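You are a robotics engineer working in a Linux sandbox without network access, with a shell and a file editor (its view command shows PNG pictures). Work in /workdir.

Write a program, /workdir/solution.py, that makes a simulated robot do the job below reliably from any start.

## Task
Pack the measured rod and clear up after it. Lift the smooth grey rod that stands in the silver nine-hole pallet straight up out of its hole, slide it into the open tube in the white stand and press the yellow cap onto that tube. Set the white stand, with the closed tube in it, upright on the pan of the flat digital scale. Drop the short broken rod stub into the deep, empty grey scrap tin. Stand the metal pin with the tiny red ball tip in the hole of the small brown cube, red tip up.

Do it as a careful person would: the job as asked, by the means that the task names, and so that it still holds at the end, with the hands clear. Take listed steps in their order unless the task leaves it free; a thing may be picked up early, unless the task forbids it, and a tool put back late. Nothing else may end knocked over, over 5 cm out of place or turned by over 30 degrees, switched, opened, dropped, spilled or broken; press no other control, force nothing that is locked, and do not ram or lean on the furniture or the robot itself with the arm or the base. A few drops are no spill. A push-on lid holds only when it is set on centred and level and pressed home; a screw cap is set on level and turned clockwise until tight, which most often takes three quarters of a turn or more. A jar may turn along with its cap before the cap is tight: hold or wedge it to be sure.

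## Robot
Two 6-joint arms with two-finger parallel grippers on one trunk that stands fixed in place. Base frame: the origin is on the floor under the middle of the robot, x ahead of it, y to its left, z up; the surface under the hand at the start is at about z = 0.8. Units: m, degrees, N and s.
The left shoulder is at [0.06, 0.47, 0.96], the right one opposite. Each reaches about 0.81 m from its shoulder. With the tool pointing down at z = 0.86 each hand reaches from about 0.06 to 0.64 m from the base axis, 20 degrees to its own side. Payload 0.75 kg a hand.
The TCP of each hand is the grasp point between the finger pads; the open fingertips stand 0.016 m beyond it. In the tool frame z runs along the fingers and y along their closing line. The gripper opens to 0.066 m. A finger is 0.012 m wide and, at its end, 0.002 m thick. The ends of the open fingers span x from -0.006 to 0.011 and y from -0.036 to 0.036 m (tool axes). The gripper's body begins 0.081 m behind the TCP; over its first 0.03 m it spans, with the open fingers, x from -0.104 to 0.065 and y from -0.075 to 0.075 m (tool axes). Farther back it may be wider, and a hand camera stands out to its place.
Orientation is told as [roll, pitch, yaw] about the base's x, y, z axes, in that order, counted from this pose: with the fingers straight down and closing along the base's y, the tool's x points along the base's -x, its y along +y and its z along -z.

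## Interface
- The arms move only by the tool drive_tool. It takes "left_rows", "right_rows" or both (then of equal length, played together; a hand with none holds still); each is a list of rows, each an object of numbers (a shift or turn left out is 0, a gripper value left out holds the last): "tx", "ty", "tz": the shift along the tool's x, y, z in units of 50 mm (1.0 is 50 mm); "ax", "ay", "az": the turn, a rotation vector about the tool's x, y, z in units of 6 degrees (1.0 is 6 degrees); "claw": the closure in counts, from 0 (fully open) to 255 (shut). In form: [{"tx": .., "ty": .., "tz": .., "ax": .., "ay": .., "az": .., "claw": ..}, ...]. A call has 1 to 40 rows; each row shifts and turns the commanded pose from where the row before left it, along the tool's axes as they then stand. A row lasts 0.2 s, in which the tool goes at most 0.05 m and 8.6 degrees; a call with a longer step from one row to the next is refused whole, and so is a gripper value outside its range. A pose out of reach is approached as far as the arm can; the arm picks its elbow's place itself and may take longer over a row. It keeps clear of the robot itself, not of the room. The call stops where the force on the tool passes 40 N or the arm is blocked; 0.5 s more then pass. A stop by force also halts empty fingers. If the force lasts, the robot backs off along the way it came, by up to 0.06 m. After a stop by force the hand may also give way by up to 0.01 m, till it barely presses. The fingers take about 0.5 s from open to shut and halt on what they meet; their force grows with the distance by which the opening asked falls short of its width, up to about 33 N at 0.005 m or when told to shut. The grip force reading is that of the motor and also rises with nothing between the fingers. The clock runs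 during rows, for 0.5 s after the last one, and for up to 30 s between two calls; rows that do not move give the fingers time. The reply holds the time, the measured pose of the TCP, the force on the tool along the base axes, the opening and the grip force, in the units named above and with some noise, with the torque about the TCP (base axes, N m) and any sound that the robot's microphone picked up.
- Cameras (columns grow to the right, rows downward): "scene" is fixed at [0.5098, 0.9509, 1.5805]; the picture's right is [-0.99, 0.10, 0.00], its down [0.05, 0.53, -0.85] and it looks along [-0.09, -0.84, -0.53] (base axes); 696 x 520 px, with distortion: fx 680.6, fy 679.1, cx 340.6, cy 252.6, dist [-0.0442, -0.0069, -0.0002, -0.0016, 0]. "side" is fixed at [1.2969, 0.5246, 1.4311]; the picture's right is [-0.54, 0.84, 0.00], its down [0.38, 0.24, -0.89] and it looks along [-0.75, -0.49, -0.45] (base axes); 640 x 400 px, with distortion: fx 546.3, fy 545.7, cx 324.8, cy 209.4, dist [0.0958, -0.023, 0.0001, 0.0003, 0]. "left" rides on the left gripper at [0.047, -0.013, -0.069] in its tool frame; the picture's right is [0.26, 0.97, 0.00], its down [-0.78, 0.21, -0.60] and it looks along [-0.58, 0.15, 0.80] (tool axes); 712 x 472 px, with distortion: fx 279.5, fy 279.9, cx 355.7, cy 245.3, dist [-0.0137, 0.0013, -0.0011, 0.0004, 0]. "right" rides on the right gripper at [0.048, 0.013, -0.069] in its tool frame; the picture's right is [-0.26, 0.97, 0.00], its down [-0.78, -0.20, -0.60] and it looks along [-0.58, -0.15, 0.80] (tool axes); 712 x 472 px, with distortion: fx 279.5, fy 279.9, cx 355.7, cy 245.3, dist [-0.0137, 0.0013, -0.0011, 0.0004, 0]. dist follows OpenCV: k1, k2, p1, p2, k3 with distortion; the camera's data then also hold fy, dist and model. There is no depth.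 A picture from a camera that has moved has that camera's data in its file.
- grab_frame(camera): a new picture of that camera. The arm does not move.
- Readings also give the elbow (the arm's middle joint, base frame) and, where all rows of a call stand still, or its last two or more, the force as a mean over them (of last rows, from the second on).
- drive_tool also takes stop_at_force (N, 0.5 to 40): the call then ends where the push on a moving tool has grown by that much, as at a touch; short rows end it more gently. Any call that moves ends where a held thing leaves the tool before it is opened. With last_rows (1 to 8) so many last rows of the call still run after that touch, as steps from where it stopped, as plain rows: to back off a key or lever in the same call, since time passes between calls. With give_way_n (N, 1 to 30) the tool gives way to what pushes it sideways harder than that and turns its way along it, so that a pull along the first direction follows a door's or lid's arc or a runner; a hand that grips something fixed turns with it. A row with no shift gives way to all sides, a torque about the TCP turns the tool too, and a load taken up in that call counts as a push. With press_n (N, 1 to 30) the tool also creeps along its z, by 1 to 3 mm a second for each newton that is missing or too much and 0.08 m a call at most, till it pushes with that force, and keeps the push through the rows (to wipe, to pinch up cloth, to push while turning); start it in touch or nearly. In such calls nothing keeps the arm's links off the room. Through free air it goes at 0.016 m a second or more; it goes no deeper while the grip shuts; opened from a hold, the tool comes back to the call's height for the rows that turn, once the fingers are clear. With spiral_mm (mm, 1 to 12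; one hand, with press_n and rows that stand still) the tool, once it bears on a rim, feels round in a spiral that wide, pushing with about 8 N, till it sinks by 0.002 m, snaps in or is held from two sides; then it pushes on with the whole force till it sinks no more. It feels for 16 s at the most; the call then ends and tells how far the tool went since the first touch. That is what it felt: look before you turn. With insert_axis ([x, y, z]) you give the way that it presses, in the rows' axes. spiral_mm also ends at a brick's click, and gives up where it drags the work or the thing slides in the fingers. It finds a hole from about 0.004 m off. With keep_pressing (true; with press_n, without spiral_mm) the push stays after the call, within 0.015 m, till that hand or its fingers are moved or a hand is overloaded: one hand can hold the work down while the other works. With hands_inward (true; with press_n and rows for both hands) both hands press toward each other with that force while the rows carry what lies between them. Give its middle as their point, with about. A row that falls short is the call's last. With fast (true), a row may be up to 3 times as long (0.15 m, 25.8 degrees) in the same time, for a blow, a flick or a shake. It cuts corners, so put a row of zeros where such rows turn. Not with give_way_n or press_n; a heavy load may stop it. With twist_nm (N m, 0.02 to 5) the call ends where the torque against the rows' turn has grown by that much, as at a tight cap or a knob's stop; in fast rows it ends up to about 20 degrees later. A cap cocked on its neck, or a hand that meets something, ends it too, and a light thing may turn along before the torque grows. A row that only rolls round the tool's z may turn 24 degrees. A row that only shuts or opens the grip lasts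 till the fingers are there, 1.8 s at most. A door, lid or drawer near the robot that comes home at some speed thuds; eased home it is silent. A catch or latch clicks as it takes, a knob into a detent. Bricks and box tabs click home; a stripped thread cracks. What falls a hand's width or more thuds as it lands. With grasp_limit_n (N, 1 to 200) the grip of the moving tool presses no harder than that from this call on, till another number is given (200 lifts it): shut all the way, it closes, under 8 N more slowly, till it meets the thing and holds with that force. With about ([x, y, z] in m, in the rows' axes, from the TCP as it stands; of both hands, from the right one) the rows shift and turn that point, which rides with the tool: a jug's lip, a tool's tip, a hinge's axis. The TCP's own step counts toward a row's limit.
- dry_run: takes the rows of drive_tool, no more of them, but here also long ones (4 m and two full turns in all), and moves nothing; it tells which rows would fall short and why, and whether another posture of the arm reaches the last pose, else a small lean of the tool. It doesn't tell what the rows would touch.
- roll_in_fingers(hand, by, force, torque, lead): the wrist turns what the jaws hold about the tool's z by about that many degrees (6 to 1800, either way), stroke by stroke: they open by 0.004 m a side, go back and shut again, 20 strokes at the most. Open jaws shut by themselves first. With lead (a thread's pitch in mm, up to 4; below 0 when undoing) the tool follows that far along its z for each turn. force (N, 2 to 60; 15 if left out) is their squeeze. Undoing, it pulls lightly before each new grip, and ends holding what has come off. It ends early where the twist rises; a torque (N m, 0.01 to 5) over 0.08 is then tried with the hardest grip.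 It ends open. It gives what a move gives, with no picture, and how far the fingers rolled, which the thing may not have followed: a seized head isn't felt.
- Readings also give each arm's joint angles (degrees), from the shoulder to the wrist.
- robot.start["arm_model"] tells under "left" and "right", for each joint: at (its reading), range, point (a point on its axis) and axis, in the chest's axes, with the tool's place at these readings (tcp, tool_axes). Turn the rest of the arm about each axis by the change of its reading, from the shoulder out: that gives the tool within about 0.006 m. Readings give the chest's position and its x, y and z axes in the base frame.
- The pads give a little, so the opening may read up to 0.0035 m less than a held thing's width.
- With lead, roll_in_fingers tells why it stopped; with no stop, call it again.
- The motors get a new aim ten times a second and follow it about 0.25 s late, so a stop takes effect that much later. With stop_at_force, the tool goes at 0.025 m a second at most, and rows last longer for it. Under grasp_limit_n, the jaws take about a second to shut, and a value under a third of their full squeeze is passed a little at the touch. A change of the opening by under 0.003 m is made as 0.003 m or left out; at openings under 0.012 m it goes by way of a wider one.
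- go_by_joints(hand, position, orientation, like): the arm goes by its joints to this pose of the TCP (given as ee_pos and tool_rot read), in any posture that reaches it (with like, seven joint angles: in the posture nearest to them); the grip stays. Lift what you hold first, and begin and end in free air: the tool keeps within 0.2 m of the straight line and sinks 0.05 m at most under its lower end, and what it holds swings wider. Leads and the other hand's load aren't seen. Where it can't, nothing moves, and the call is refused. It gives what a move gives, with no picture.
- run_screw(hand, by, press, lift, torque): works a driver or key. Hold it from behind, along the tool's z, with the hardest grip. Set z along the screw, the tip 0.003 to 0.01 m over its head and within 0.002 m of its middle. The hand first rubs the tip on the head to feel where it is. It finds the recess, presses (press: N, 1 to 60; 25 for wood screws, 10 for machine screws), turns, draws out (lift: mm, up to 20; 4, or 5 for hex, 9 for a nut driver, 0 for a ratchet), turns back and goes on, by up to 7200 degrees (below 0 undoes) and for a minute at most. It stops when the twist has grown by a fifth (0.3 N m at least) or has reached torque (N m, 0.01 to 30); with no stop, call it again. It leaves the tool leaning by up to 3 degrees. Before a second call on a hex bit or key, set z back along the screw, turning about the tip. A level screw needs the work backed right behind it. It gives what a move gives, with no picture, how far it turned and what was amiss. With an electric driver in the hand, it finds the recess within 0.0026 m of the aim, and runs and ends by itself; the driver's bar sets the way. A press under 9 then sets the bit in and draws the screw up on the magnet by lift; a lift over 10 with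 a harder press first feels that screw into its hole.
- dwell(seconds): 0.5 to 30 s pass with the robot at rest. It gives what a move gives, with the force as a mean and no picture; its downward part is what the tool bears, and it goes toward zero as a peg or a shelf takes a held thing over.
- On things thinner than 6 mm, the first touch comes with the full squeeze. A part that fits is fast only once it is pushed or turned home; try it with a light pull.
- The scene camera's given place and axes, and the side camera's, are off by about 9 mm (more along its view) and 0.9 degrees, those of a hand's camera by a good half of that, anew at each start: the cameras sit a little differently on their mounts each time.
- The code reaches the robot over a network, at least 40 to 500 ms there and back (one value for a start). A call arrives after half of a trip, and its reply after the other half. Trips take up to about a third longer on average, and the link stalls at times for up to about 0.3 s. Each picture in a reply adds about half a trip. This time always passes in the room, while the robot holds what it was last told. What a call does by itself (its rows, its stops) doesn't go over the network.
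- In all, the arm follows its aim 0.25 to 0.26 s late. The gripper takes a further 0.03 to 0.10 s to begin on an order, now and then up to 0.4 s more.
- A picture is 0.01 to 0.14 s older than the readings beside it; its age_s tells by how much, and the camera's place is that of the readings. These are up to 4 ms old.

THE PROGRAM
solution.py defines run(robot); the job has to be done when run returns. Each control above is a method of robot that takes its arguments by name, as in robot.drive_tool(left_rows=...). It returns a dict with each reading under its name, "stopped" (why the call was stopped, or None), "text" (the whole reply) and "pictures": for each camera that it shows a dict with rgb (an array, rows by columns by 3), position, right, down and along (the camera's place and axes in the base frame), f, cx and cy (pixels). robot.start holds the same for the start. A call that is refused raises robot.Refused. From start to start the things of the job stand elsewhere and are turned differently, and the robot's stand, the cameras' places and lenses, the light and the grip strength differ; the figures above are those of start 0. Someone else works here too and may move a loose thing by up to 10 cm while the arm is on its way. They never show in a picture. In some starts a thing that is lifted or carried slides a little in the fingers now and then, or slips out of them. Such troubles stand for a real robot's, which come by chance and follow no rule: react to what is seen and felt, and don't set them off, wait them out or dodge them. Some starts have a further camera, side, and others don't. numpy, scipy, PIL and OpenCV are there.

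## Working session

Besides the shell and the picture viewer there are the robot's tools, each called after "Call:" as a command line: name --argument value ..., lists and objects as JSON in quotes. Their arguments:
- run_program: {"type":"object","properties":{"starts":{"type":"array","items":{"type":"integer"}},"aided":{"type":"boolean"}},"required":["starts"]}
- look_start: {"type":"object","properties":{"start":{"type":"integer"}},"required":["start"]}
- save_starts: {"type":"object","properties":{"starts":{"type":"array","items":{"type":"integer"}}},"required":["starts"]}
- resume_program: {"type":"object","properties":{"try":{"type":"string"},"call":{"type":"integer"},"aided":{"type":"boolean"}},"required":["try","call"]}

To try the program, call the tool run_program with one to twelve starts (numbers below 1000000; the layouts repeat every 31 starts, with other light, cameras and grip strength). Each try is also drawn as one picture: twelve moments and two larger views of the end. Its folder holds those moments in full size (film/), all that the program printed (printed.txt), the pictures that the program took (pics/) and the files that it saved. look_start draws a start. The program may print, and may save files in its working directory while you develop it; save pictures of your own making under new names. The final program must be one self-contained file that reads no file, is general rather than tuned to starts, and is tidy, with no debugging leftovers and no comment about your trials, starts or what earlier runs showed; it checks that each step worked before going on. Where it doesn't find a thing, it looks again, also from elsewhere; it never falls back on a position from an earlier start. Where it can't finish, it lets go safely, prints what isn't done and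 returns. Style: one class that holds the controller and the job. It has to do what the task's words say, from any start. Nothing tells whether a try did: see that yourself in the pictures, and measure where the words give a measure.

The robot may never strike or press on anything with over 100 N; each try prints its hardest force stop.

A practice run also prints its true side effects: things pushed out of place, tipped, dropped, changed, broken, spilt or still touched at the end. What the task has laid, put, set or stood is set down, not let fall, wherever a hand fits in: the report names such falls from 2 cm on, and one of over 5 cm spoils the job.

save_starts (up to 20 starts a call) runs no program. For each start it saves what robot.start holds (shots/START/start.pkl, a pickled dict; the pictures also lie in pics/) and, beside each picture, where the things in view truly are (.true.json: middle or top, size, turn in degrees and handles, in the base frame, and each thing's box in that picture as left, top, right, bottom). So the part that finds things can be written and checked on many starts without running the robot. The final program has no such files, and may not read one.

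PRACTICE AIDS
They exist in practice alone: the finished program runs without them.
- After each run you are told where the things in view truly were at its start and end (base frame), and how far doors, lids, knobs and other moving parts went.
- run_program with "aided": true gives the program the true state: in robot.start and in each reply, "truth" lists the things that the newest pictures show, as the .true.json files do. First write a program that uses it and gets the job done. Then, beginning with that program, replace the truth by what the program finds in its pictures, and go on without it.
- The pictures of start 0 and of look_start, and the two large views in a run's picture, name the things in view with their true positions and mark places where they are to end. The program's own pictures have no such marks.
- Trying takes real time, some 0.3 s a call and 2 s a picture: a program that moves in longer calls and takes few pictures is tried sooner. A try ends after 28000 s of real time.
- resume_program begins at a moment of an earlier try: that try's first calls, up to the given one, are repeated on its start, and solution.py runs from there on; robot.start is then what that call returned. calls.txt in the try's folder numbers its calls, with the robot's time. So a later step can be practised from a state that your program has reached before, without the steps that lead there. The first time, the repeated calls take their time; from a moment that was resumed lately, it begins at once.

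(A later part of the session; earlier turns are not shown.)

```bash
cd /workdir; ls runs/003_start0 runs/003_start0/pics | head -30; cut -c1-400 runs/003_start0/printed.txt; head -5 runs/003_start0/calls.txt
```

```text
runs/003_start0:
calls.txt
film
film.png
pics
printed.txt
solution.py

runs/003_start0/pics:
000_left.json
000_left.png
000_right.json
000_right.png
000_scene.json
000_scene.png
000_side.json
000_side.png
074_right.json
074_right.png
/workdir/runs/003_start0 3.13.15 (main, Aug  5 2026, 12:25:43) [GCC 15.3.0] 2 ['Refused', 'start']
[{'name': 'carbide rod blank', 'centre': [0.519, -0.22, 0.894], 'size': [0.01, 0.01, 0.1], 'yaw': -180.0, 'tilt': 0, 'foot_top_z': [0.844, 0.944]}, {'name': 'yellow cap packing tube', 'top': [0.55, -0.094, 0.809], 'size': [0.013, 0.013], 'yaw': -180.0}, {'name': 'packing tube', 'centre': [0.55, -0.094, 0.85], 'size': [0.019, 0.019, 0.088], 'yaw': -180.0, 'tilt': 0, 'foot_top_z': [0.806, 0.894]}, {
still 1.09s 0.9 [0.3106, -0.17, 1.0622] [-0.3, 0.4, 0.1] [50.0, 6.5, 0.0, 81.5, 0.2, 92.6, 49.8] [-0.8, -0.5, -0.1] 0.066 0.1 None []
t: 0.9
left_ee_pos: [0.2808, 0.0705, 1.0606]
left_tool_rot: [0.7, 0.5, -0.1]
left_force: [-6.3, 10.7, -7.3]
left_mean force: [-6.13, 10.0, -6.53]
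left_ft_torque: [-0.28, -0.24, 0.02]
left_finger_gap: 0.066
left_grip_force: 0.1
left_joint angles: [61.0, 20.8, 0.0, 61.4, 0.2, 98.7, 60.9]
left_elbow: [0.1391, 0.3278, 1.2189]
right_ee_pos: [0.3106, -0.17, 1.0622]
right_tool_rot: [-0.3, 0.4, 0.1]
right_force: [-0.8, -0.5, -0.1]
right_mean force: [-0.88, -1.02, -0.75]
right_ft_torque: [-0.01, -0.11, -0.04]
right_finger_gap: 0.066
right_grip_force: 0.1
right_joint angles: [50.0, 6.5, 0.0, 81.5, 0.2, 92.6, 49.8]
right_elbow: [0.1201, -0.3989, 1.251]
right joints allow a turn about the tool's z of: [120.0, -220.0]
chest position: [0.0001, -0.0002, 0.96]
chest axes: [[1.0, 0.0, 0.0], [0.0, 1.0, 0.0], [0.0, 0.0, 1.0]]
['stopped', 'text', 't', 'left_ee_pos', 'left_tool_rot', 'left_force', 'left_mean force', 'left_ft_torque', 'left_finger_gap', 'left_grip_force', 'left_joint angles', 'left_elbow', 'right_ee_pos', 'right_tool_rot', 'right_force', 'right_mean force', 'right_ft_torque', 'right_finger_gap', 'right_grip_force', 'right_joint angles', 'right_elbow', "right joints allow a turn about the tool's z of", 'ch
still 0.97s 1.9 [0.3107, -0.17, 1.0622] [-0.3, 0.4, 0.1] [50.0, 6.5, 0.0, 81.5, 0.2, 92.6, 49.8] [-1.4, -0.9, -0.5] 0.066 0.0 None []
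still 0.90s 2.9 [0.3107, -0.17, 1.0622] [-0.3, 0.4, 0.1] [50.0, 6.5, 0.0, 81.5, 0.2, 92.6, 49.8] [-0.4, -0.2, -1.1] 0.066 0.0 None []
still 0.93s 3.9 [0.3107, -0.17, 1.0622] [-0.3, 0.4, 0.1] [50.0, 6.5, 0.0, 81.5, 0.2, 92.6, 49.8] [-0.4, -1.2, -0.7] 0.066 0.1 None []
x1mm 1.00s 4.9 [0.3107, -0.17, 1.0622] [-0.3, 0.4, 0.1] [50.0, 6.5, 0.0, 81.5, 0.2, 92.6, 49.8] [-0.9, -0.5, -0.9] 0.066 0.0 None []
x1mm 0.80s 6.0 [0.3107, -0.17, 1.0623] [-0.3, 0.4, 0.1] [50.0, 6.5, 0.0, 81.5, 0.2, 92.6, 49.8] [-3.8, -3.5, -3.8] 0.066 0.1 None []
x1mm 1.78s 7.0 [0.3114, -0.1704, 1.0626] [-0.3, 0.4, 0.2] [49.9, 6.5, 0.0, 81.5, 0.2, 92.6, 49.7] [-7.3, -5.7, -4.8] 0.066 0.1 None []
x1mm 0.74s 8.0 [0.312, -0.1708, 1.0625] [-0.2, 0.4, 0.2] [49.8, 6.5, 0.0, 81.4, 0.2, 92.6, 49.6] [-7.0, -7.4, -6.1] 0.066 0.1 None []
x1mm 0.83s 9.0 [0.3133, -0.1707, 1.0644] [0.0, 0.2, 0.2] [49.7, 6.5, 0.0, 81.1, 0.2, 92.6, 49.5] [-10.1, -10.0, -7.3] 0.066 0.1 None []
x1mm 0.70s 10.0 [0.3143, -0.1709, 1.0644] [0.0, 0.2, 0.1] [49.5, 6.5, 0.0, 81.0, 0.2, 92.6, 49.4] [-9.7, -9.9, -7.4] 0.066 0.0 None []
x1mm 0.79s 11.1 [0.3157, -0.1719, 1.0647] [0.1, 0.2, 0.1] [49.3, 6.5, 0.0, 81.0, 0.2, 92.6, 49.2] [-10.9, -10.1, -8.0] 0.066 0.1 None []
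x1mm 1.50s 12.1 [0.3162, -0.1714, 1.065] [0.1, 0.2, 0.1] [49.3, 6.7, 0.0, 80.7, 0.2, 92.7, 49.1] [-10.1, -10.2, -7.9] 0.066 0.1 None []
-x1mm 0.77s 13.1 [0.3164, -0.1714, 1.0651] [0.1, 0.2, 0.1] [49.3, 6.7, 0.0, 80.7, 0.2, 92.7, 49.1] [-10.1, -10.7, -7.9] 0.066 0.1 None []
-x1mm 0.70s 14.1 [0.3164, -0.1713, 1.0652] [0.1, 0.2, 0.1] [49.3, 6.7, 0.0, 80.6, 0.2, 92.7, 49.1] [-0.2, -0.8, 1.7] 0.066 0.0 None []
-x1mm 0.77s 15.1 [0.3164, -0.1714, 1.065] [0.1, 0.2, 0.1] [49.3, 6.7, 0.0, 80.7, 0.2, 92.7, 49.1] [2.0, 1.9, 4.7] 0.066 0.0 None []
-x1mm 0.90s 16.1 [0.3149, -0.1716, 1.0633] [-0.2, 0.4, 0.1] [49.4, 6.7, 0.0, 81.0, 0.2, 92.7, 49.2] [4.2, 4.3, 6.3] 0.066 0.1 None []
-x1mm 1.46s 17.2 [0.3148, -0.1716, 1.0631] [-0.2, 0.4, 0.2] [49.4, 6.7, 0.0, 81.0, 0.2, 92.7, 49.2] [4.3, 4.9, 5.7] 0.066 0.2 None []
-x1mm 0.94s 18.2 [0.3139, -0.1707, 1.0629] [-0.2, 0.4, 0.2] [49.6, 6.7, 0.0, 81.0, 0.2, 92.7, 49.4] [5.3, 4.9, 5.3] 0.066 0.0 None []
-x1mm 0.97s 19.2 [0.3136, -0.1708, 1.0624] [-0.3, 0.5, 0.2] [49.7, 6.7, 0.0, 81.1, 0.2, 92.7, 49.4] [5.2, 4.9, 5.7] 0.066 0.1 None []
-x1mm 0.97s 20.2 [0.3133, -0.1705, 1.0623] [-0.3, 0.5, 0.2] [49.7, 6.7, 0.0, 81.2, 0.2, 92.7, 49.5] [5.4, 4.3, 4.9] 0.066 0.1 None []
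y1mm 1.00s 21.2 [0.3122, -0.17, 1.0622] [-0.3, 0.5, 0.2] [49.8, 6.7, 0.0, 81.2, 0.2, 92.7, 49.6] [1.9, 2.0, 1.2] 0.066 0.1 None []
y1mm 1.65s 22.2 [0.3117, -0.1696, 1.0623] [-0.3, 0.5, 0.2] [49.9, 6.7, 0.0, 81.2, 0.2, 92.7, 49.7] [-4.5, -9.1, -7.1] 0.066 0.0 None []
y1mm 0.98s 23.3 [0.3116, -0.1691, 1.0626] [-0.3, 0.5, 0.2] [50.0, 6.7, 0.0, 81.2, 0.2, 92.7, 49.8] [-3.8, -5.8, -4.4] 0.066 0.0 None []
y1mm 0.96s 24.3 [0.3111, -0.1686, 1.0627] [-0.3, 0.5, 0.2] [50.1, 6.7, 0.0, 81.1, 0.2, 92.7, 49.9] [-4.7, -6.1, -4.2] 0.066 0.0 None []
y1mm 0.98s 25.3 [0.3103, -0.1676, 1.0628] [-0.2, 0.4, 0.2] [50.3, 6.7, 0.0, 81.0, 0.2, 92.7, 50.1] [-7.7, -10.9, -7.5] 0.066 0.2 None []
y1mm 0.99s 26.3 [0.3107, -0.1667, 1.0647] [0.0, 0.2, 0.2] [50.3, 6.7, 0.0, 80.7, 0.2, 92.7, 50.1] [-7.5, -11.5, -7.1] 0.066 0.1 None []
y1mm 1.59s 27.3 [0.3101, -0.1656, 1.0647] [0.0, 0.2, 0.2] [50.5, 6.8, 0.0, 80.6, 0.2, 92.7, 50.3] [-7.5, -10.5, -6.8] 0.066 0.0 None []
y1mm 1.00s 28.4 [0.3103, -0.165, 1.0641] [0.0, 0.3, 0.1] [50.5, 7.0, 0.0, 80.5, 0.2, 92.7, 50.3] [-7.8, -12.3, -6.4] 0.066 0.0 None []
-y1mm 0.92s 29.4 [0.3104, -0.1647, 1.0643] [0.0, 0.2, 0.1] [50.5, 7.0, 0.0, 80.4, 0.2, 92.7, 50.3] [-7.2, -9.7, -6.3] 0.066 0.1 None []
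-y1mm 0.94s 30.4 [0.3104, -0.1646, 1.0643] [0.0, 0.2, 0.1] [50.5, 7.0, 0.0, 80.4, 0.2, 92.8, 50.3] [-1.8, -2.1, 0.1] 0.066 0.1 None []
-y1mm 1.01s 31.5 [0.3104, -0.1647, 1.0642] [0.0, 0.3, 0.1] [50.5, 7.0, 0.0, 80.4, 0.2, 92.8, 50.3] [2.2, 3.8, 4.0] 0.066 0.1 None []
-y1mm 1.41s 32.5 [0.3104, -0.1648, 1.064] [0.0, 0.3, 0.1] [50.5, 7.0, 0.0, 80.4, 0.2, 92.8, 50.3] [1.5, 2.6, 3.6] 0.066 0.1 None []
-y1mm 0.80s 33.5 [0.3109, -0.1656, 1.0637] [-0.1, 0.3, 0.1] [50.4, 7.0, 0.0, 80.5, 0.2, 92.8, 50.2] [3.7, 5.1, 5.8] 0.066 0.0 None []
-y1mm 0.90s 34.5 [0.3111, -0.166, 1.0632] [-0.2, 0.4, 0.1] [50.3, 7.0, 0.0, 80.6, 0.2, 92.8, 50.2] [3.2, 4.9, 5.3] 0.066 0.0 None []
-y1mm 0.88s 35.6 [0.3116, -0.1677, 1.0619] [-0.3, 0.5, 0.2] [50.1, 7.0, 0.0, 80.9, 0.2, 92.7, 49.9] [4.6, 7.5, 5.5] 0.066 0.1 None []
-y1mm 0.74s 36.6 [0.3119, -0.1682, 1.0612] [-0.4, 0.6, 0.2] [50.0, 7.0, 0.0, 81.0, 0.2, 92.7, 49.8] [4.7, 6.4, 4.8] 0.066 0.1 None []
z1mm 1.68s 37.6 [0.3115, -0.1689, 1.0596] [-0.6, 0.7, 0.2] [50.0, 7.0, 0.0, 81.3, 0.2, 92.6, 49.8] [6.8, 9.8, 5.9] 0.066 0.0 None []
z1mm 1.03s 38.7 [0.3116, -0.1689, 1.0593] [-0.5, 0.7, 0.2] [50.0, 7.0, 0.0, 81.4, 0.2, 92.5, 49.8] [6.1, 8.6, 7.4] 0.066 0.0 None []
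z1mm 0.84s 39.7 [0.3112, -0.1696, 1.0563] [-0.7, 0.9, 0.2] [50.0, 7.0, 0.0, 82.0, 0.2, 92.2, 49.8] [7.7, 10.7, 6.9] 0.066 0.1 None []
z1mm 0.85s 40.7 [0.3106, -0.17, 1.0539] [-0.9, 1.0, 0.1] [50.0, 7.0, 0.0, 82.4, 0.2, 91.9, 49.8] [9.8, 11.1, 6.3] 0.066 0.0 None []
z1mm 0.76s 41.7 [0.3108, -0.1697, 1.0534] [-0.8, 0.9, 0.1] [50.0, 7.0, 0.0, 82.5, 0.2, 91.7, 49.8] [7.7, 9.1, 6.4] 0.066 0.1 None []
z1mm 1.79s 42.7 [0.3111, -0.1696, 1.0534] [-0.7, 0.9, 0.1] [50.0, 6.9, 0.0, 82.6, 0.2, 91.6, 49.8] [5.6, 9.0, 5.4] 0.066 0.1 None []
z1mm 0.96s 43.7 [0.3114, -0.1694, 1.0529] [-0.6, 0.8, 0.1] [50.0, 6.9, 0.0, 82.7, 0.2, 91.4, 49.8] [7.5, 8.7, 6.5] 0.066 0.0 None []
z1mm 1.00s 44.7 [0.3113, -0.1693, 1.0527] [-0.6, 0.8, 0.1] [50.0, 6.9, 0.0, 82.7, 0.2, 91.3, 49.8] [6.9, 8.1, 6.3] 0.066 0.1 None []
-z1mm 1.00s 45.7 [0.3112, -0.1694, 1.0526] [-0.6, 0.8, 0.1] [50.0, 6.9, 0.0, 82.8, 0.2, 91.3, 49.8] [4.7, 8.6, 6.2] 0.066 0.1 None []
-z1mm 0.93s 46.7 [0.3112, -0.1695, 1.0526] [-0.6, 0.8, 0.1] [50.0, 6.9, 0.0, 82.8, 0.2, 91.3, 49.8] [0.9, 1.8, -2.6] 0.066 0.1 None []
-z1mm 1.76s 47.8 [0.3111, -0.1697, 1.0528] [-0.6, 0.8, 0.1] [50.0, 6.9, 0.0, 82.8, 0.2, 91.4, 49.8] [-2.0, -1.8, -6.6] 0.066 0.1 None []
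-z1mm 0.99s 48.8 [0.3109, -0.1698, 1.0536] [-0.7, 0.9, 0.1] [50.0, 6.9, 0.0, 82.6, 0.2, 91.6, 49.8] [-2.6, -4.6, -7.9] 0.066 0.0 None []
-z1mm 0.96s 49.8 [0.3109, -0.1699, 1.0548] [-0.7, 0.9, 0.1] [50.0, 6.9, 0.0, 82.4, 0.2, 91.8, 49.8] [-3.8, -4.3, -8.5] 0.066 0.0 None []
-z1mm 0.73s 50.8 [0.3109, -0.1698, 1.0551] [-0.7, 0.8, 0.1] [50.0, 6.9, 0.0, 82.4, 0.2, 91.8, 49.8] [-3.5, -3.0, -7.5] 0.066 0.0 None []
-z1mm 0.90s 51.8 [0.3112, -0.1702, 1.0565] [-0.7, 0.8, 0.1] [50.0, 6.8, 0.0, 82.1, 0.3, 92.1, 49.8] [-3.7, -5.0, -8.7] 0.066 0.0 None []
-z1mm 1.56s 52.9 [0.3112, -0.1701, 1.0568] [-0.6, 0.8, 0.1] [50.0, 6.8, 0.0, 82.1, 0.3, 92.1, 49.8] [-4.0, -4.8, -6.8] 0.066 0.2 None []
x100 1.21s 54.5 [0.4085, -0.1704, 1.064] [0.1, 0.3, 0.2] [40.5, 21.1, 0.0, 60.3, 0.3, 98.9, 40.4] [-13.8, -11.7, -9.2] 0.066 0.1 None []
still 0.71s 55.5 [0.4093, -0.1705, 1.0643] [0.1, 0.3, 0.1] [40.5, 21.2, 0.0, 60.0, 0.3, 99.0, 40.3] [-15.3, -11.4, -9.7] 0.066 0.1 None []
-x100 1.31s 57.1 [0.3149, -0.1707, 1.0537] [-1.1, 1.3, 0.1] [49.5, 7.7, 0.0, 81.6, 0.3, 92.5, 49.3] [11.2, 13.3, 5.5] 0.066 0.1 None []
still 1.86s 58.5 [0.314, -0.1711, 1.0535] [-1.2, 1.3, 0.2] [49.5, 7.5, 0.0, 81.8, 0.3, 92.4, 49.3] [12.3, 11.6, 5.1] 0.066 0.1 None []
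claw64 1.15s 59.7 [0.3139, -0.1708, 1.0533] [-1.0, 1.2, 0.2] [49.6, 7.4, 0.0, 81.9, 0.3, 92.2, 49.3] [11.1, 12.9, 6.2] 0.049 0.0 None []
claw128 1.08s 61.0 [0.3132, -0.1703, 1.0533] [-1.2, 1.0, 0.3] [49.8, 7.4, 0.0, 82.0, 0.0, 92.2, 49.5] [7.5, 6.7, -0.1] 0.033 0.0 None []
claw192 0.99s 62.3 [0.3127, -0.1699, 1.0534] [-1.1, 1.1, 0.3] [49.8, 7.4, 0.0, 82.0, 0.2, 92.2, 49.5] [9.2, 11.1, 3.9] 0.0161 0.1 None []
claw255 1.88s 63.4 [0.313, -0.1704, 1.0535] [-1.2, 1.0, 0.3] [49.8, 7.4, 0.0, 82.0, 0.0, 92.2, 49.5] [8.8, 8.9, 2.4] 0.0 25.6 None []
claw0 1.47s 65.0 [0.3126, -0.1699, 1.0528] [-1.0, 1.0, 0.3] [49.8, 7.3, 0.0, 82.2, 0.1, 91.9, 49.5] [10.6, 13.3, 5.0] 0.0655 0.0 None []
grab 1.62s None None None None None None None None ['right']
taken ['stopped', 'text', 'taken', 'truth', 'pictures']
{'position': array([ 0.2663, -0.1569,  1.123 ]), 'right': array([ 0.2507,  0.9678, -0.0223]), 'down': array([ 0.7868, -0.1903,  0.5871]), 'along': array([ 0.564 , -0.1647, -0.8092]), 'f': 279.5, 'cx': 355.7, 'cy': 245.3, 'fy': 279.9, 'dist': array([-0.0137,  0.0013, -0.0011,  0.0004,  0.    ]), 'model': 'radial', 'age_s': 0.033}
0.6029567718505859 {'stopped': None, 'text': 'right hand would fall short: row 1 (row 1: the arm is stretched; short by 0.322 m and 0.0 degrees; no clear posture reaches the last pose from here)', 'right hand would fall short': 'row 1 (row 1: the arm is stretched; short by 0.322 m and 0.0 degrees; no clear posture reaches the last pose from here)', 'truth': [{'name': 'carbide rod blank', 'centre':
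dwell 1.22s 67.1 [0.3125, -0.1701, 1.0529] [-1.0, 1.0, 0.3] [49.8, 7.3, 0.0, 82.3, 0.1, 91.9, 49.5] [9.5, 10.5, 3.9] 0.0655 0.0 None []
gbj 1.47s 68.6 [0.4485, -0.2479, 1.0137] [-0.2, -18.6, 0.1] [34.5, 7.3, 0.0, 91.6, -11.6, 66.1, 37.7] [3.6, 3.8, 5.8] 0.0655 0.1 None []
t: 68.6
left_ee_pos: [0.2812, 0.071, 1.0602]
left_tool_rot: [0.8, 0.7, -0.1]
left_force: [-0.5, 0.5, 0.4]
left_ft_torque: [0.01, -0.02, 0.02]
left_finger_gap: 0.066
left_grip_force: 0.0
left_joint angles: [60.9, 20.9, 0.0, 61.3, 0.2, 98.8, 60.8]
left_elbow: [0.1391, 0.3278, 1.2189]
right_ee_pos: [0.4485, -0.2479, 1.0137]
right_tool_rot: [-0.2, -18.6, 0.1]
right_force: [3.6, 3.8, 5.8]
right_ft_torque: [-0.12, 0.41, -0.09]
right_finger_gap: 0.0655
right_grip_force: 0.1
right_joint angles: [34.5, 7.3, 0.0, 91.6, -11.6, 66.1, 37.7]
right_elbow: [0.1399, -0.4149, 1.2503]
chest position: [0.0001, -0.0002, 0.96]
chest axes: [[1.0, 0.0, 0.0], [0.0, 1.0, 0.0], [0.0, 0.0, 1.0]]
still 1.86s 69.6 [0.4495, -0.2491, 1.0128] [-0.5, -18.8, 0.2] [34.4, 7.3, 0.0, 91.9, -11.9, 65.8, 37.6] [5.3, 3.7, 5.8] 0.0655 0.0 None []
still 0.93s 70.6 [0.4494, -0.2492, 1.0126] [-0.5, -18.8, 0.2] [34.4, 7.3, 0.0, 91.9, -11.9, 65.8, 37.6] [5.7, 4.1, 3.8] 0.0655 0.0 None []
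still 0.92s 71.6 [0.4494, -0.2493, 1.0124] [-0.5, -18.8, 0.2] [34.4, 7.3, 0.0, 91.9, -11.9, 65.8, 37.6] [3.4, 3.0, 3.6] 0.0655 0.1 None []
from layouts import 
1 0.9 s drive_tool
2 1.9 s drive_tool
3 2.9 s drive_tool
4 3.9 s drive_tool
5 4.9 s drive_tool
```

```bash
cd /workdir; cat > dev/kin.py <<'E'
import numpy as np, pickle, time
from scipy.spatial.transform import Rotation as Rot
R0=np.diag([-1.,1,-1])
def rv(v):
    v=np.asarray(v,float); a=np.sqrt(v@v)
    if a<1e-12: return np.eye(3)
    x,y,z=v/a; K=np.array([[0,-z,y],[z,0,-x],[-y,x,0]])
    return np.eye(3)+np.sin(a)*K+(1-np.cos(a))*K@K
def lg(R): return Rot.from_matrix(R).as_rotvec()
def T(R=np.eye(3),p=(0,0,0)):
    M=np.eye(4); M[:3,:3]=R; M[:3,3]=p; return M
def inv(M): return T(M[:3,:3].T,-M[:3,:3].T@M[:3,3])
def rpy(a): return Rot.from_euler('xyz',a,degrees=True).as_matrix()@R0
def torpy(R): return Rot.from_matrix(R@R0).as_euler('xyz',degrees=True)
def ortho(M):
    u,_,v=np.linalg.svd(M); return u@v
def tool(yaw,lean=0,spin=0):
    "yaw: heading; lean: fingers swing out toward heading; spin about tool z"
    return rv([0,0,np.radians(yaw)])@rv([0,-np.radians(lean),0])@R0@rv([0,0,np.radians(spin)])
J6=[0,1,3,4,5,6]
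class Arm:
    def __init__(s,m):
        s.at=np.radians(np.array(m['at'])[J6]); s.rng=np.radians(np.array(m['range'])[J6])
        s.pt=np.array(m['point'])[J6]+[0,0,.96]; a=np.array(m['axis'])[J6]; s.ax=a/np.linalg.norm(a,axis=1)[:,None]
        s.T0=T(ortho(np.array(m['tool_axes']).T),np.array(m['tcp'])+[0,0,.96])
    def fk(s,q,full=False):
        M=np.eye(4); P=[];A=[]
        for i in range(6):
            P.append(M[:3,:3]@s.pt[i]+M[:3,3]); A.append(M[:3,:3]@s.ax[i])
            R=rv(s.ax[i]*(q[i]-s.at[i])); M=M@T(R,s.pt[i]-R@s.pt[i])
        M=M@s.T0
        return (M,np.array(P),np.array(A)) if full else M
    def ik(s,G,q):
        q=np.array(q,float)
        for it in range(60):
            M,P,A=s.fk(q,True)
            e=np.r_[G[:3,3]-M[:3,3],.2*lg(G[:3,:3]@M[:3,:3].T)]
            if e@e<1e-12: break
            J=np.vstack([np.cross(A,M[:3,3]-P).T,.2*A.T])
            d=np.linalg.solve(J.T@J+1e-6*np.eye(6),J.T@e)
            q=np.clip(q+d*min(1,.4/np.abs(d).max()),s.rng[:,0],s.rng[:,1])
        return q,np.sqrt(e@e)
def read(r,h): return T(rpy(r[h+'_tool_rot']),r[h+'_ee_pos'])
def joints(r,h): return np.radians(np.array(r[h+'_joint angles'])[J6])
def campose(p): return T(ortho(np.array([p['right'],p['down'],p['along']]).T),p['position'])
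class Drv:
    def __init__(s,robot):
        s.r=robot; s.last=robot.start; s.arm={h:Arm(robot.start['arm_model'][h]) for h in('left','right')}
        s.cmd={h:read(s.last,h) for h in s.arm}; s.log=[]; s.shots=[]
    def rows(s,h,G,step=.03,deg=6):
        A=s.cmd[h]; w=lg(A[:3,:3].T@G[:3,:3]); d=G[:3,3]-A[:3,3]
        n=int(max(1,np.ceil(np.linalg.norm(d)/step),np.ceil(np.degrees(np.linalg.norm(w))/deg)))
        out=[];R=A[:3,:3]
        for i in range(n):
            t=R.T@d/n/.05; a=np.degrees(w)/n/6
            out.append(dict(zip(('tx','ty','tz','ax','ay','az'),map(float,np.r_[t,a])))); R=R@rv(w/n)
        return out
    def go(s,h,G,step=.03,deg=6,still=1,claw=None,**k):
        rows=s.rows(h,G,step,deg)+[{}]*still
        if claw is not None: rows[0]['claw']=claw
        while rows:
            s.last=s.r.drive_tool(**{h+'_rows':rows[:40]},**k); rows=rows[40:]
            if s.last['stopped']: print('STOP',s.last['stopped']); break
        s.cmd[h]=G.copy()
        s.log.append((h,G.copy(),s.last)); return s.last
    def claw(s,h,c,**k):
        s.last=s.r.drive_tool(**{h+'_rows':[{'claw':c}]},**k); return s.last
    def shot(s,h,tag=''):
        r=s.r.grab_frame(camera=h)
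        s.shots.append(dict(h=h,tag=tag,pic=r['pictures'][h],last=s.last,cmd={a:b.copy() for a,b in s.cmd.items()},truth=r.get('truth')))
        return r['pictures'][h]
    def ok(s,h,G):
        q,e=s.arm[h].ik(G,joints(s.last,h)); return e<1e-4 and q[2]>np.radians(18) and q[4]>np.radians(15)
    def save(s): pickle.dump(dict(shots=s.shots,log=s.log,start=s.r.start),open('data.pkl','wb'))
E
cat > solution.py <<'E'
import sys; sys.path.insert(0,'/workdir/dev')
from kin import *
def run(robot):
    D=Drv(robot); tr={t['name']:np.array(t.get('centre',t.get('top'))) for t in robot.start['truth']}
    tube=tr['packing tube']*[1,1,0]
    rng=np.random.default_rng(1)
    def head(h,p):
        d=p-D.arm[h].pt[0]; return np.degrees(np.arctan2(d[1],d[0]))
    def view(h,rel,z,dyaw,lean,spin=0,tag='',claws=()):
        p=tube+[rel[0],rel[1],z]
        for l in range(lean,70,5):
            G=T(tool(head(h,p)+dyaw,l,spin),p)
            if D.ok(h,G): break
        else: print('unreachable',tag); return
        D.go(h,G,still=2); D.shot(h,tag)
        for c in claws: D.claw(h,c); D.shot(h,tag+' claw')
        if claws: D.claw(h,0)
    try:
        D.go('left',T(tool(0),[.3,.42,1.08]))
        h='right'
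        view(h,(-.07,-.17),1.05,-30,0,tag='pallet')
        view(h,(-.07,-.17),1.0,0,0,tag='pallet')
        view(h,(-.07,-.17),1.0,0,30,tag='pallet')
        view(h,(-.07,-.17),1.0,40,30,tag='pallet')
        view(h,(-.07,-.17),1.0,0,0,-80,tag='pallet')
        view(h,(-.07,-.17),1.0,-50,30,tag='pallet')
        view(h,(-.07,-.17),1.0,0,0,100,tag='pallet')
        view(h,(-.095,-.13),1.0,-120,30,tag='pin')
        view(h,(-.11,-.13),.93,-120,30,tag='pin')
        view(h,(-.095,-.13),1.0,-120,30,tag='pin')
        view(h,(-.03,-.126),.99,0,10,tag='rod')
        view(h,(0,0),1.0,0,20,tag='tube')
        view(h,(0,0),.94,0,20,tag='tube')
        view(h,(0,0),.94,-30,40,tag='tube')
        view(h,(0.0,.14),.95,0,40,tag='scale')
        view(h,(0.0,.14),.875,0,40,tag='scale',claws=(80,160,220))
        view(h,(0.0,.14),.98,0,40,tag='scale')
        view(h,(-.13,.02),.98,0,0,tag='cap')
        view(h,(-.13,.02),.88,0,0,tag='cap')
        view(h,(-.13,.02),.95,-60,0,tag='cap')
        view(h,(-.18,-.05),.95,0,0,tag='cube')
        view(h,(-.18,-.05),.89,0,0,tag='cube')
        view(h,(-.18,-.05),.90,0,45,tag='cube')
        view(h,(-.18,-.05),.92,-40,55,tag='cube')
        view(h,(-.1,-.05),1.05,0,55,tag='all')
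        view(h,(-.1,-.05),1.05,0,20,tag='all')
        D.go('right',T(tool(0),[.3,-.42,1.08]))
        h='left'
        view(h,(-.1,.25),1.05,0,10,tag='all')
        view(h,(-.1,.15),1.0,0,20,tag='all')
        s=tr['broken rod stub']-tube
        view(h,s,.96,0,0,tag='stub')
        view(h,s,.90,0,0,tag='stub')
        view(h,s,.98,30,20,tag='stub')
        s=tr['carbide scrap tin']-tube
        view(h,s,.98,0,0,tag='tin')
        view(h,s,.92,0,0,tag='tin')
        view(h,(0,.16),.98,0,20,tag='scale')
        view(h,(0.0,.16),.875,0,20,tag='scale',claws=(80,160,220))
        view(h,(0,.16),.98,0,50,tag='scale')
    finally: D.save()
E
```

```text
(no output)
```

Call:
run_program --starts '[2,15,22,5]' --aided true

```text
start 2: the program ran to its end; ended at 119 s after 86 calls; force stops 0; side effects: none; picture: runs/004_start2/film.png
truly, at the start (base frame, m): carbide rod blank middle [0.5, -0.326, 0.894], turned -180.0 degrees; yellow cap packing tube top [0.531, -0.2, 0.809], turned -180.0 degrees; packing tube middle [0.531, -0.2, 0.85], turned -180.0 degrees; tube stand middle [0.531, -0.2, 0.82], turned -180.0 degrees; flat digital scale pan top [0.569, -0.05, 0.818], turned -90.0 degrees; broken rod stub middle [0.353, -0.013, 0.815], turned 133.0 degrees; carbide scrap tin middle [0.49, 0.124, 0.838], turned 64.0 degrees; ruby tipped master pin middle [0.436, -0.33, 0.869], turned -180.0 degrees; master pin stand bore top [0.351, -0.25, 0.808], turned -180.0 degrees; aluminium rod pallet middle [0.463, -0.368, 0.833], turned -180.0 degrees; master pin stand middle [0.351, -0.25, 0.82], turned -180.0 degrees; flat digital scale tare button middle [0.465, -0.105, 0.819], slid to -0.0 (shut 0.0, open 0.002); oil felt tin middle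 [0.361, 0.23, 0.808], turned -180.0 degrees; tube cap middle [0.401, -0.18, 0.814], turned -180.0 degrees; flat digital scale middle [0.551, -0.05, 0.809], turned -90.0 degrees; felt oiling block middle [0.371, 0.35, 0.812], turned -165.0 degrees
truly, at the end (base frame, m): carbide rod blank middle [0.5, -0.326, 0.894], turned -180.0 degrees; yellow cap packing tube top [0.531, -0.2, 0.809], turned -180.0 degrees; packing tube middle [0.531, -0.2, 0.85], turned -180.0 degrees; tube stand middle [0.531, -0.2, 0.82], turned -180.0 degrees; flat digital scale pan top [0.569, -0.05, 0.818], turned -90.0 degrees; broken rod stub middle [0.353, -0.013, 0.815], turned 133.0 degrees; carbide scrap tin middle [0.49, 0.124, 0.838], turned 64.0 degrees; ruby tipped master pin middle [0.436, -0.33, 0.869], turned -180.0 degrees; master pin stand bore top [0.351, -0.25, 0.808], turned -180.0 degrees; flat digital scale middle [0.551, -0.05, 0.809], turned -90.0 degrees; flat digital scale tare button middle [0.465, -0.105, 0.819], slid to -0.0 (shut 0.0, open 0.002); tube cap middle [0.401, -0.18, 0.814], turned -180.0 degrees; steel setting block middle [0.732, -0.182, 0.811], turned -180.0 degrees; aluminium rod pallet middle [0.463, -0.368, 0.833], turned -180.0 degrees; master pin stand middle [0.351, -0.25, 0.82], turned -180.0 degrees; oil felt tin middle [0.361, 0.23, 0.808], turned -180.0 degrees
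truly, parts that move: flat digital scale tare button slides from 0 (shut) to 2 (open) mm: -0 at the start, -0 to -0 on the way, -0 at the end; ink pad lid turns from 0 (shut) to 180 (open) degrees: 180 at the start, 180 to 180 on the way, 180 at the end
unreachable cube

start 15: the program ran to its end; ended at 106 s after 86 calls; force stops 0; side effects: none; picture: runs/004_start15/film.png
truly, at the start (base frame, m): carbide rod blank middle [0.469, -0.277, 0.894], turned 180.0 degrees; yellow cap packing tube top [0.5, -0.151, 0.809], turned 180.0 degrees; packing tube middle [0.5, -0.151, 0.85], turned 180.0 degrees; tube stand middle [0.5, -0.151, 0.82], turned 180.0 degrees; flat digital scale pan top [0.538, -0.001, 0.818], turned -90.0 degrees; broken rod stub middle [0.359, 0.065, 0.815], turned -59.0 degrees; carbide scrap tin middle [0.337, 0.149, 0.838], turned -164.0 degrees; ruby tipped master pin middle [0.405, -0.282, 0.869], turned 180.0 degrees; master pin stand bore top [0.32, -0.201, 0.808], turned 180.0 degrees; aluminium rod pallet middle [0.432, -0.319, 0.833], turned 180.0 degrees; master pin stand middle [0.32, -0.201, 0.82], turned 180.0 degrees; flat digital scale tare button middle [0.434, -0.056, 0.819], slid to -0.0 (shut 0.0, open 0.002); tube cap middle [0.37, -0.131, 0.814], turned 180.0 degrees; flat digital scale middle [0.52, -0.001, 0.809], turned -90.0 degrees; oil felt tin middle [0.33, 0.279, 0.808], turned 180.0 degrees; steel setting block middle [0.732, -0.182, 0.811], turned 180.0 degrees
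truly, at the end (base frame, m): carbide rod blank middle [0.469, -0.277, 0.894], turned 180.0 degrees; yellow cap packing tube top [0.5, -0.151, 0.809], turned 180.0 degrees; packing tube middle [0.5, -0.151, 0.85], turned 180.0 degrees; tube stand middle [0.5, -0.151, 0.82], turned 180.0 degrees; flat digital scale pan top [0.538, -0.001, 0.818], turned -90.0 degrees; broken rod stub middle [0.359, 0.065, 0.815], turned -59.0 degrees; carbide scrap tin middle [0.337, 0.149, 0.838], turned -164.0 degrees; ruby tipped master pin middle [0.405, -0.282, 0.869], turned 180.0 degrees; master pin stand bore top [0.32, -0.201, 0.808], turned 180.0 degrees; flat digital scale middle [0.52, -0.001, 0.809], turned -90.0 degrees; flat digital scale tare button middle [0.434, -0.056, 0.819], slid to -0.0 (shut 0.0, open 0.002); tube cap middle [0.37, -0.131, 0.814], turned 180.0 degrees; aluminium rod pallet middle [0.432, -0.319, 0.833], turned 180.0 degrees; master pin stand middle [0.32, -0.201, 0.82], turned 180.0 degrees; steel setting block middle [0.732, -0.182, 0.811], turned 180.0 degrees; oil felt tin middle [0.33, 0.279, 0.808], turned 180.0 degrees
truly, parts that move: flat digital scale tare button slides from 0 (shut) to 2 (open) mm: -0 at the start, -0 to -0 on the way, -0 at the end; ink pad lid turns from 0 (shut) to 180 (open) degrees: 180 at the start, 180 to 180 on the way, 180 at the end; machine hatch door slides from 0 (shut) to 370 (open) mm: 0 at the start, 0 to 0 on the way, 0 at the end
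unreachable cube

start 22: the program ran to its end; ended at 103 s after 86 calls; force stops 0; side effects: none; picture: runs/004_start22/film.png
truly, at the start (base frame, m): carbide rod blank middle [0.469, -0.26, 0.894], turned -180.0 degrees; yellow cap packing tube top [0.5, -0.134, 0.809], turned -180.0 degrees; packing tube middle [0.5, -0.134, 0.85], turned -180.0 degrees; tube stand middle [0.5, -0.134, 0.82], turned -180.0 degrees; flat digital scale pan top [0.538, 0.016, 0.818], turned -90.0 degrees; broken rod stub middle [0.372, -0.007, 0.815], turned 145.0 degrees; carbide scrap tin middle [0.338, 0.123, 0.838], turned 28.0 degrees; ruby tipped master pin middle [0.405, -0.264, 0.869], turned -180.0 degrees; master pin stand bore top [0.32, -0.184, 0.808], turned -180.0 degrees; aluminium rod pallet middle [0.432, -0.302, 0.833], turned -180.0 degrees; master pin stand middle [0.32, -0.184, 0.82], turned -180.0 degrees; tube cap middle [0.37, -0.114, 0.814], turned -180.0 degrees; flat digital scale tare button middle [0.434, -0.039, 0.819], slid to -0.0 (shut 0.0, open 0.002); oil felt tin middle [0.33, 0.296, 0.808], turned -180.0 degrees; flat digital scale middle [0.52, 0.016, 0.809], turned -90.0 degrees; felt oiling block middle [0.34, 0.416, 0.812], turned -165.0 degrees
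truly, at the end (base frame, m): carbide rod blank middle [0.469, -0.26, 0.894], turned -180.0 degrees; yellow cap packing tube top [0.5, -0.134, 0.809], turned -180.0 degrees; packing tube middle [0.5, -0.134, 0.85], turned -180.0 degrees; tube stand middle [0.5, -0.134, 0.82], turned -180.0 degrees; flat digital scale pan top [0.538, 0.016, 0.818], turned -90.0 degrees; broken rod stub middle [0.372, -0.007, 0.815], turned 145.0 degrees; carbide scrap tin middle [0.338, 0.123, 0.838], turned 28.0 degrees; ruby tipped master pin middle [0.405, -0.264, 0.869], turned -180.0 degrees; master pin stand bore top [0.32, -0.184, 0.808], turned -180.0 degrees; flat digital scale middle [0.52, 0.016, 0.809], turned -90.0 degrees; flat digital scale tare button middle [0.434, -0.039, 0.819], slid to -0.0 (shut 0.0, open 0.002); tube cap middle [0.37, -0.114, 0.814], turned -180.0 degrees; aluminium rod pallet middle [0.432, -0.302, 0.833], turned -180.0 degrees; master pin stand middle [0.32, -0.184, 0.82], turned -180.0 degrees; steel setting block middle [0.732, -0.182, 0.811], turned -180.0 degrees; oil felt tin middle [0.33, 0.296, 0.808], turned -180.0 degrees
truly, parts that move: flat digital scale tare button slides from 0 (shut) to 2 (open) mm: -0 at the start, -0 to -0 on the way, -0 at the end; ink pad lid turns from 0 (shut) to 180 (open) degrees: 180 at the start, 180 to 180 on the way, 180 at the end; machine hatch door slides from 0 (shut) to 370 (open) mm: 0 at the start, 0 to 0 on the way, 0 at the end
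unreachable cube

start 5: the program ran to its end; ended at 129 s after 86 calls; force stops 0; side effects: none; picture: runs/004_start5/film.png
truly, at the start (base frame, m): carbide rod blank middle [0.519, -0.314, 0.894], turned 180.0 degrees; yellow cap packing tube top [0.55, -0.188, 0.809], turned 180.0 degrees; packing tube middle [0.55, -0.188, 0.85], turned 180.0 degrees; tube stand middle [0.55, -0.188, 0.82], turned 180.0 degrees; flat digital scale pan top [0.588, -0.038, 0.818], turned -90.0 degrees; broken rod stub middle [0.389, -0.08, 0.815], turned 35.0 degrees; carbide scrap tin middle [0.371, 0.029, 0.838], turned 171.0 degrees; ruby tipped master pin middle [0.455, -0.319, 0.869], turned 180.0 degrees; master pin stand bore top [0.37, -0.238, 0.808], turned 180.0 degrees; master pin stand middle [0.37, -0.238, 0.82], turned 180.0 degrees; aluminium rod pallet middle [0.482, -0.356, 0.833], turned 180.0 degrees; tube cap middle [0.42, -0.168, 0.814], turned 180.0 degrees; flat digital scale tare button middle [0.484, -0.093, 0.819], slid to -0.0 (shut 0.0, open 0.002); oil felt tin middle [0.38, 0.242, 0.808], turned 180.0 degrees; flat digital scale middle [0.57, -0.038, 0.809], turned -90.0 degrees
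truly, at the end (base frame, m): carbide rod blank middle [0.519, -0.314, 0.894], turned 180.0 degrees; yellow cap packing tube top [0.55, -0.188, 0.809], turned 180.0 degrees; packing tube middle [0.55, -0.188, 0.85], turned 180.0 degrees; tube stand middle [0.55, -0.188, 0.82], turned 180.0 degrees; flat digital scale pan top [0.588, -0.038, 0.818], turned -90.0 degrees; broken rod stub middle [0.389, -0.08, 0.815], turned 35.0 degrees; carbide scrap tin middle [0.371, 0.029, 0.838], turned 171.0 degrees; ruby tipped master pin middle [0.455, -0.319, 0.869], turned 180.0 degrees; master pin stand bore top [0.37, -0.238, 0.808], turned 180.0 degrees; flat digital scale middle [0.57, -0.038, 0.809], turned -90.0 degrees; flat digital scale tare button middle [0.484, -0.093, 0.819], slid to -0.0 (shut 0.0, open 0.002); tube cap middle [0.42, -0.168, 0.814], turned 180.0 degrees; steel setting block middle [0.782, -0.132, 0.811], turned 180.0 degrees; master pin stand middle [0.37, -0.238, 0.82], turned 180.0 degrees; aluminium rod pallet middle [0.482, -0.356, 0.833], turned 180.0 degrees; oil felt tin middle [0.38, 0.242, 0.808], turned 180.0 degrees
truly, parts that move: flat digital scale tare button slides from 0 (shut) to 2 (open) mm: -0 at the start, -0 to -0 on the way, -0 at the end; machine hatch door slides from 0 (shut) to 370 (open) mm: 0 at the start, 0 to 0 on the way, 0 at the end
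unreachable cube
```

```bash
ls /workdir/runs
```

```text
003_start0
004_start15
004_start2
004_start22
004_start5
```

```bash
cd /workdir; cat > dev/sheet.py <<'E'
import sys,pickle,numpy as np,cv2
def sheet(ims,cols,fn,sc=1.0):
    ims=[cv2.resize(i,None,fx=sc,fy=sc,interpolation=cv2.INTER_AREA if sc<1 else cv2.INTER_CUBIC) for i in ims]
    while len(ims)%cols: ims.append(np.zeros_like(ims[0]))
    cv2.imwrite(fn,np.vstack([np.hstack(ims[i:i+cols]) for i in range(0,len(ims),cols)])[:,:,::-1])
def lab(im,t):
    im=im.copy(); cv2.putText(im,t,(5,22),0,.7,(0,255,0),2); return im
if __name__=='__main__':
    d=pickle.load(open(sys.argv[1]+'/data.pkl','rb'))
    idx=eval(sys.argv[2])
    sheet([lab(d['shots'][i]['pic']['rgb'],f"{i} {d['shots'][i]['tag']}") for i in idx],int(sys.argv[3]),'dev/m0.png',float(sys.argv[4]))
E
python3 dev/sheet.py runs/004_start2 "[1,3,8,10,12,13,15,18,21,24,25,31]" 3 0.92
```

```text
(no output)
```

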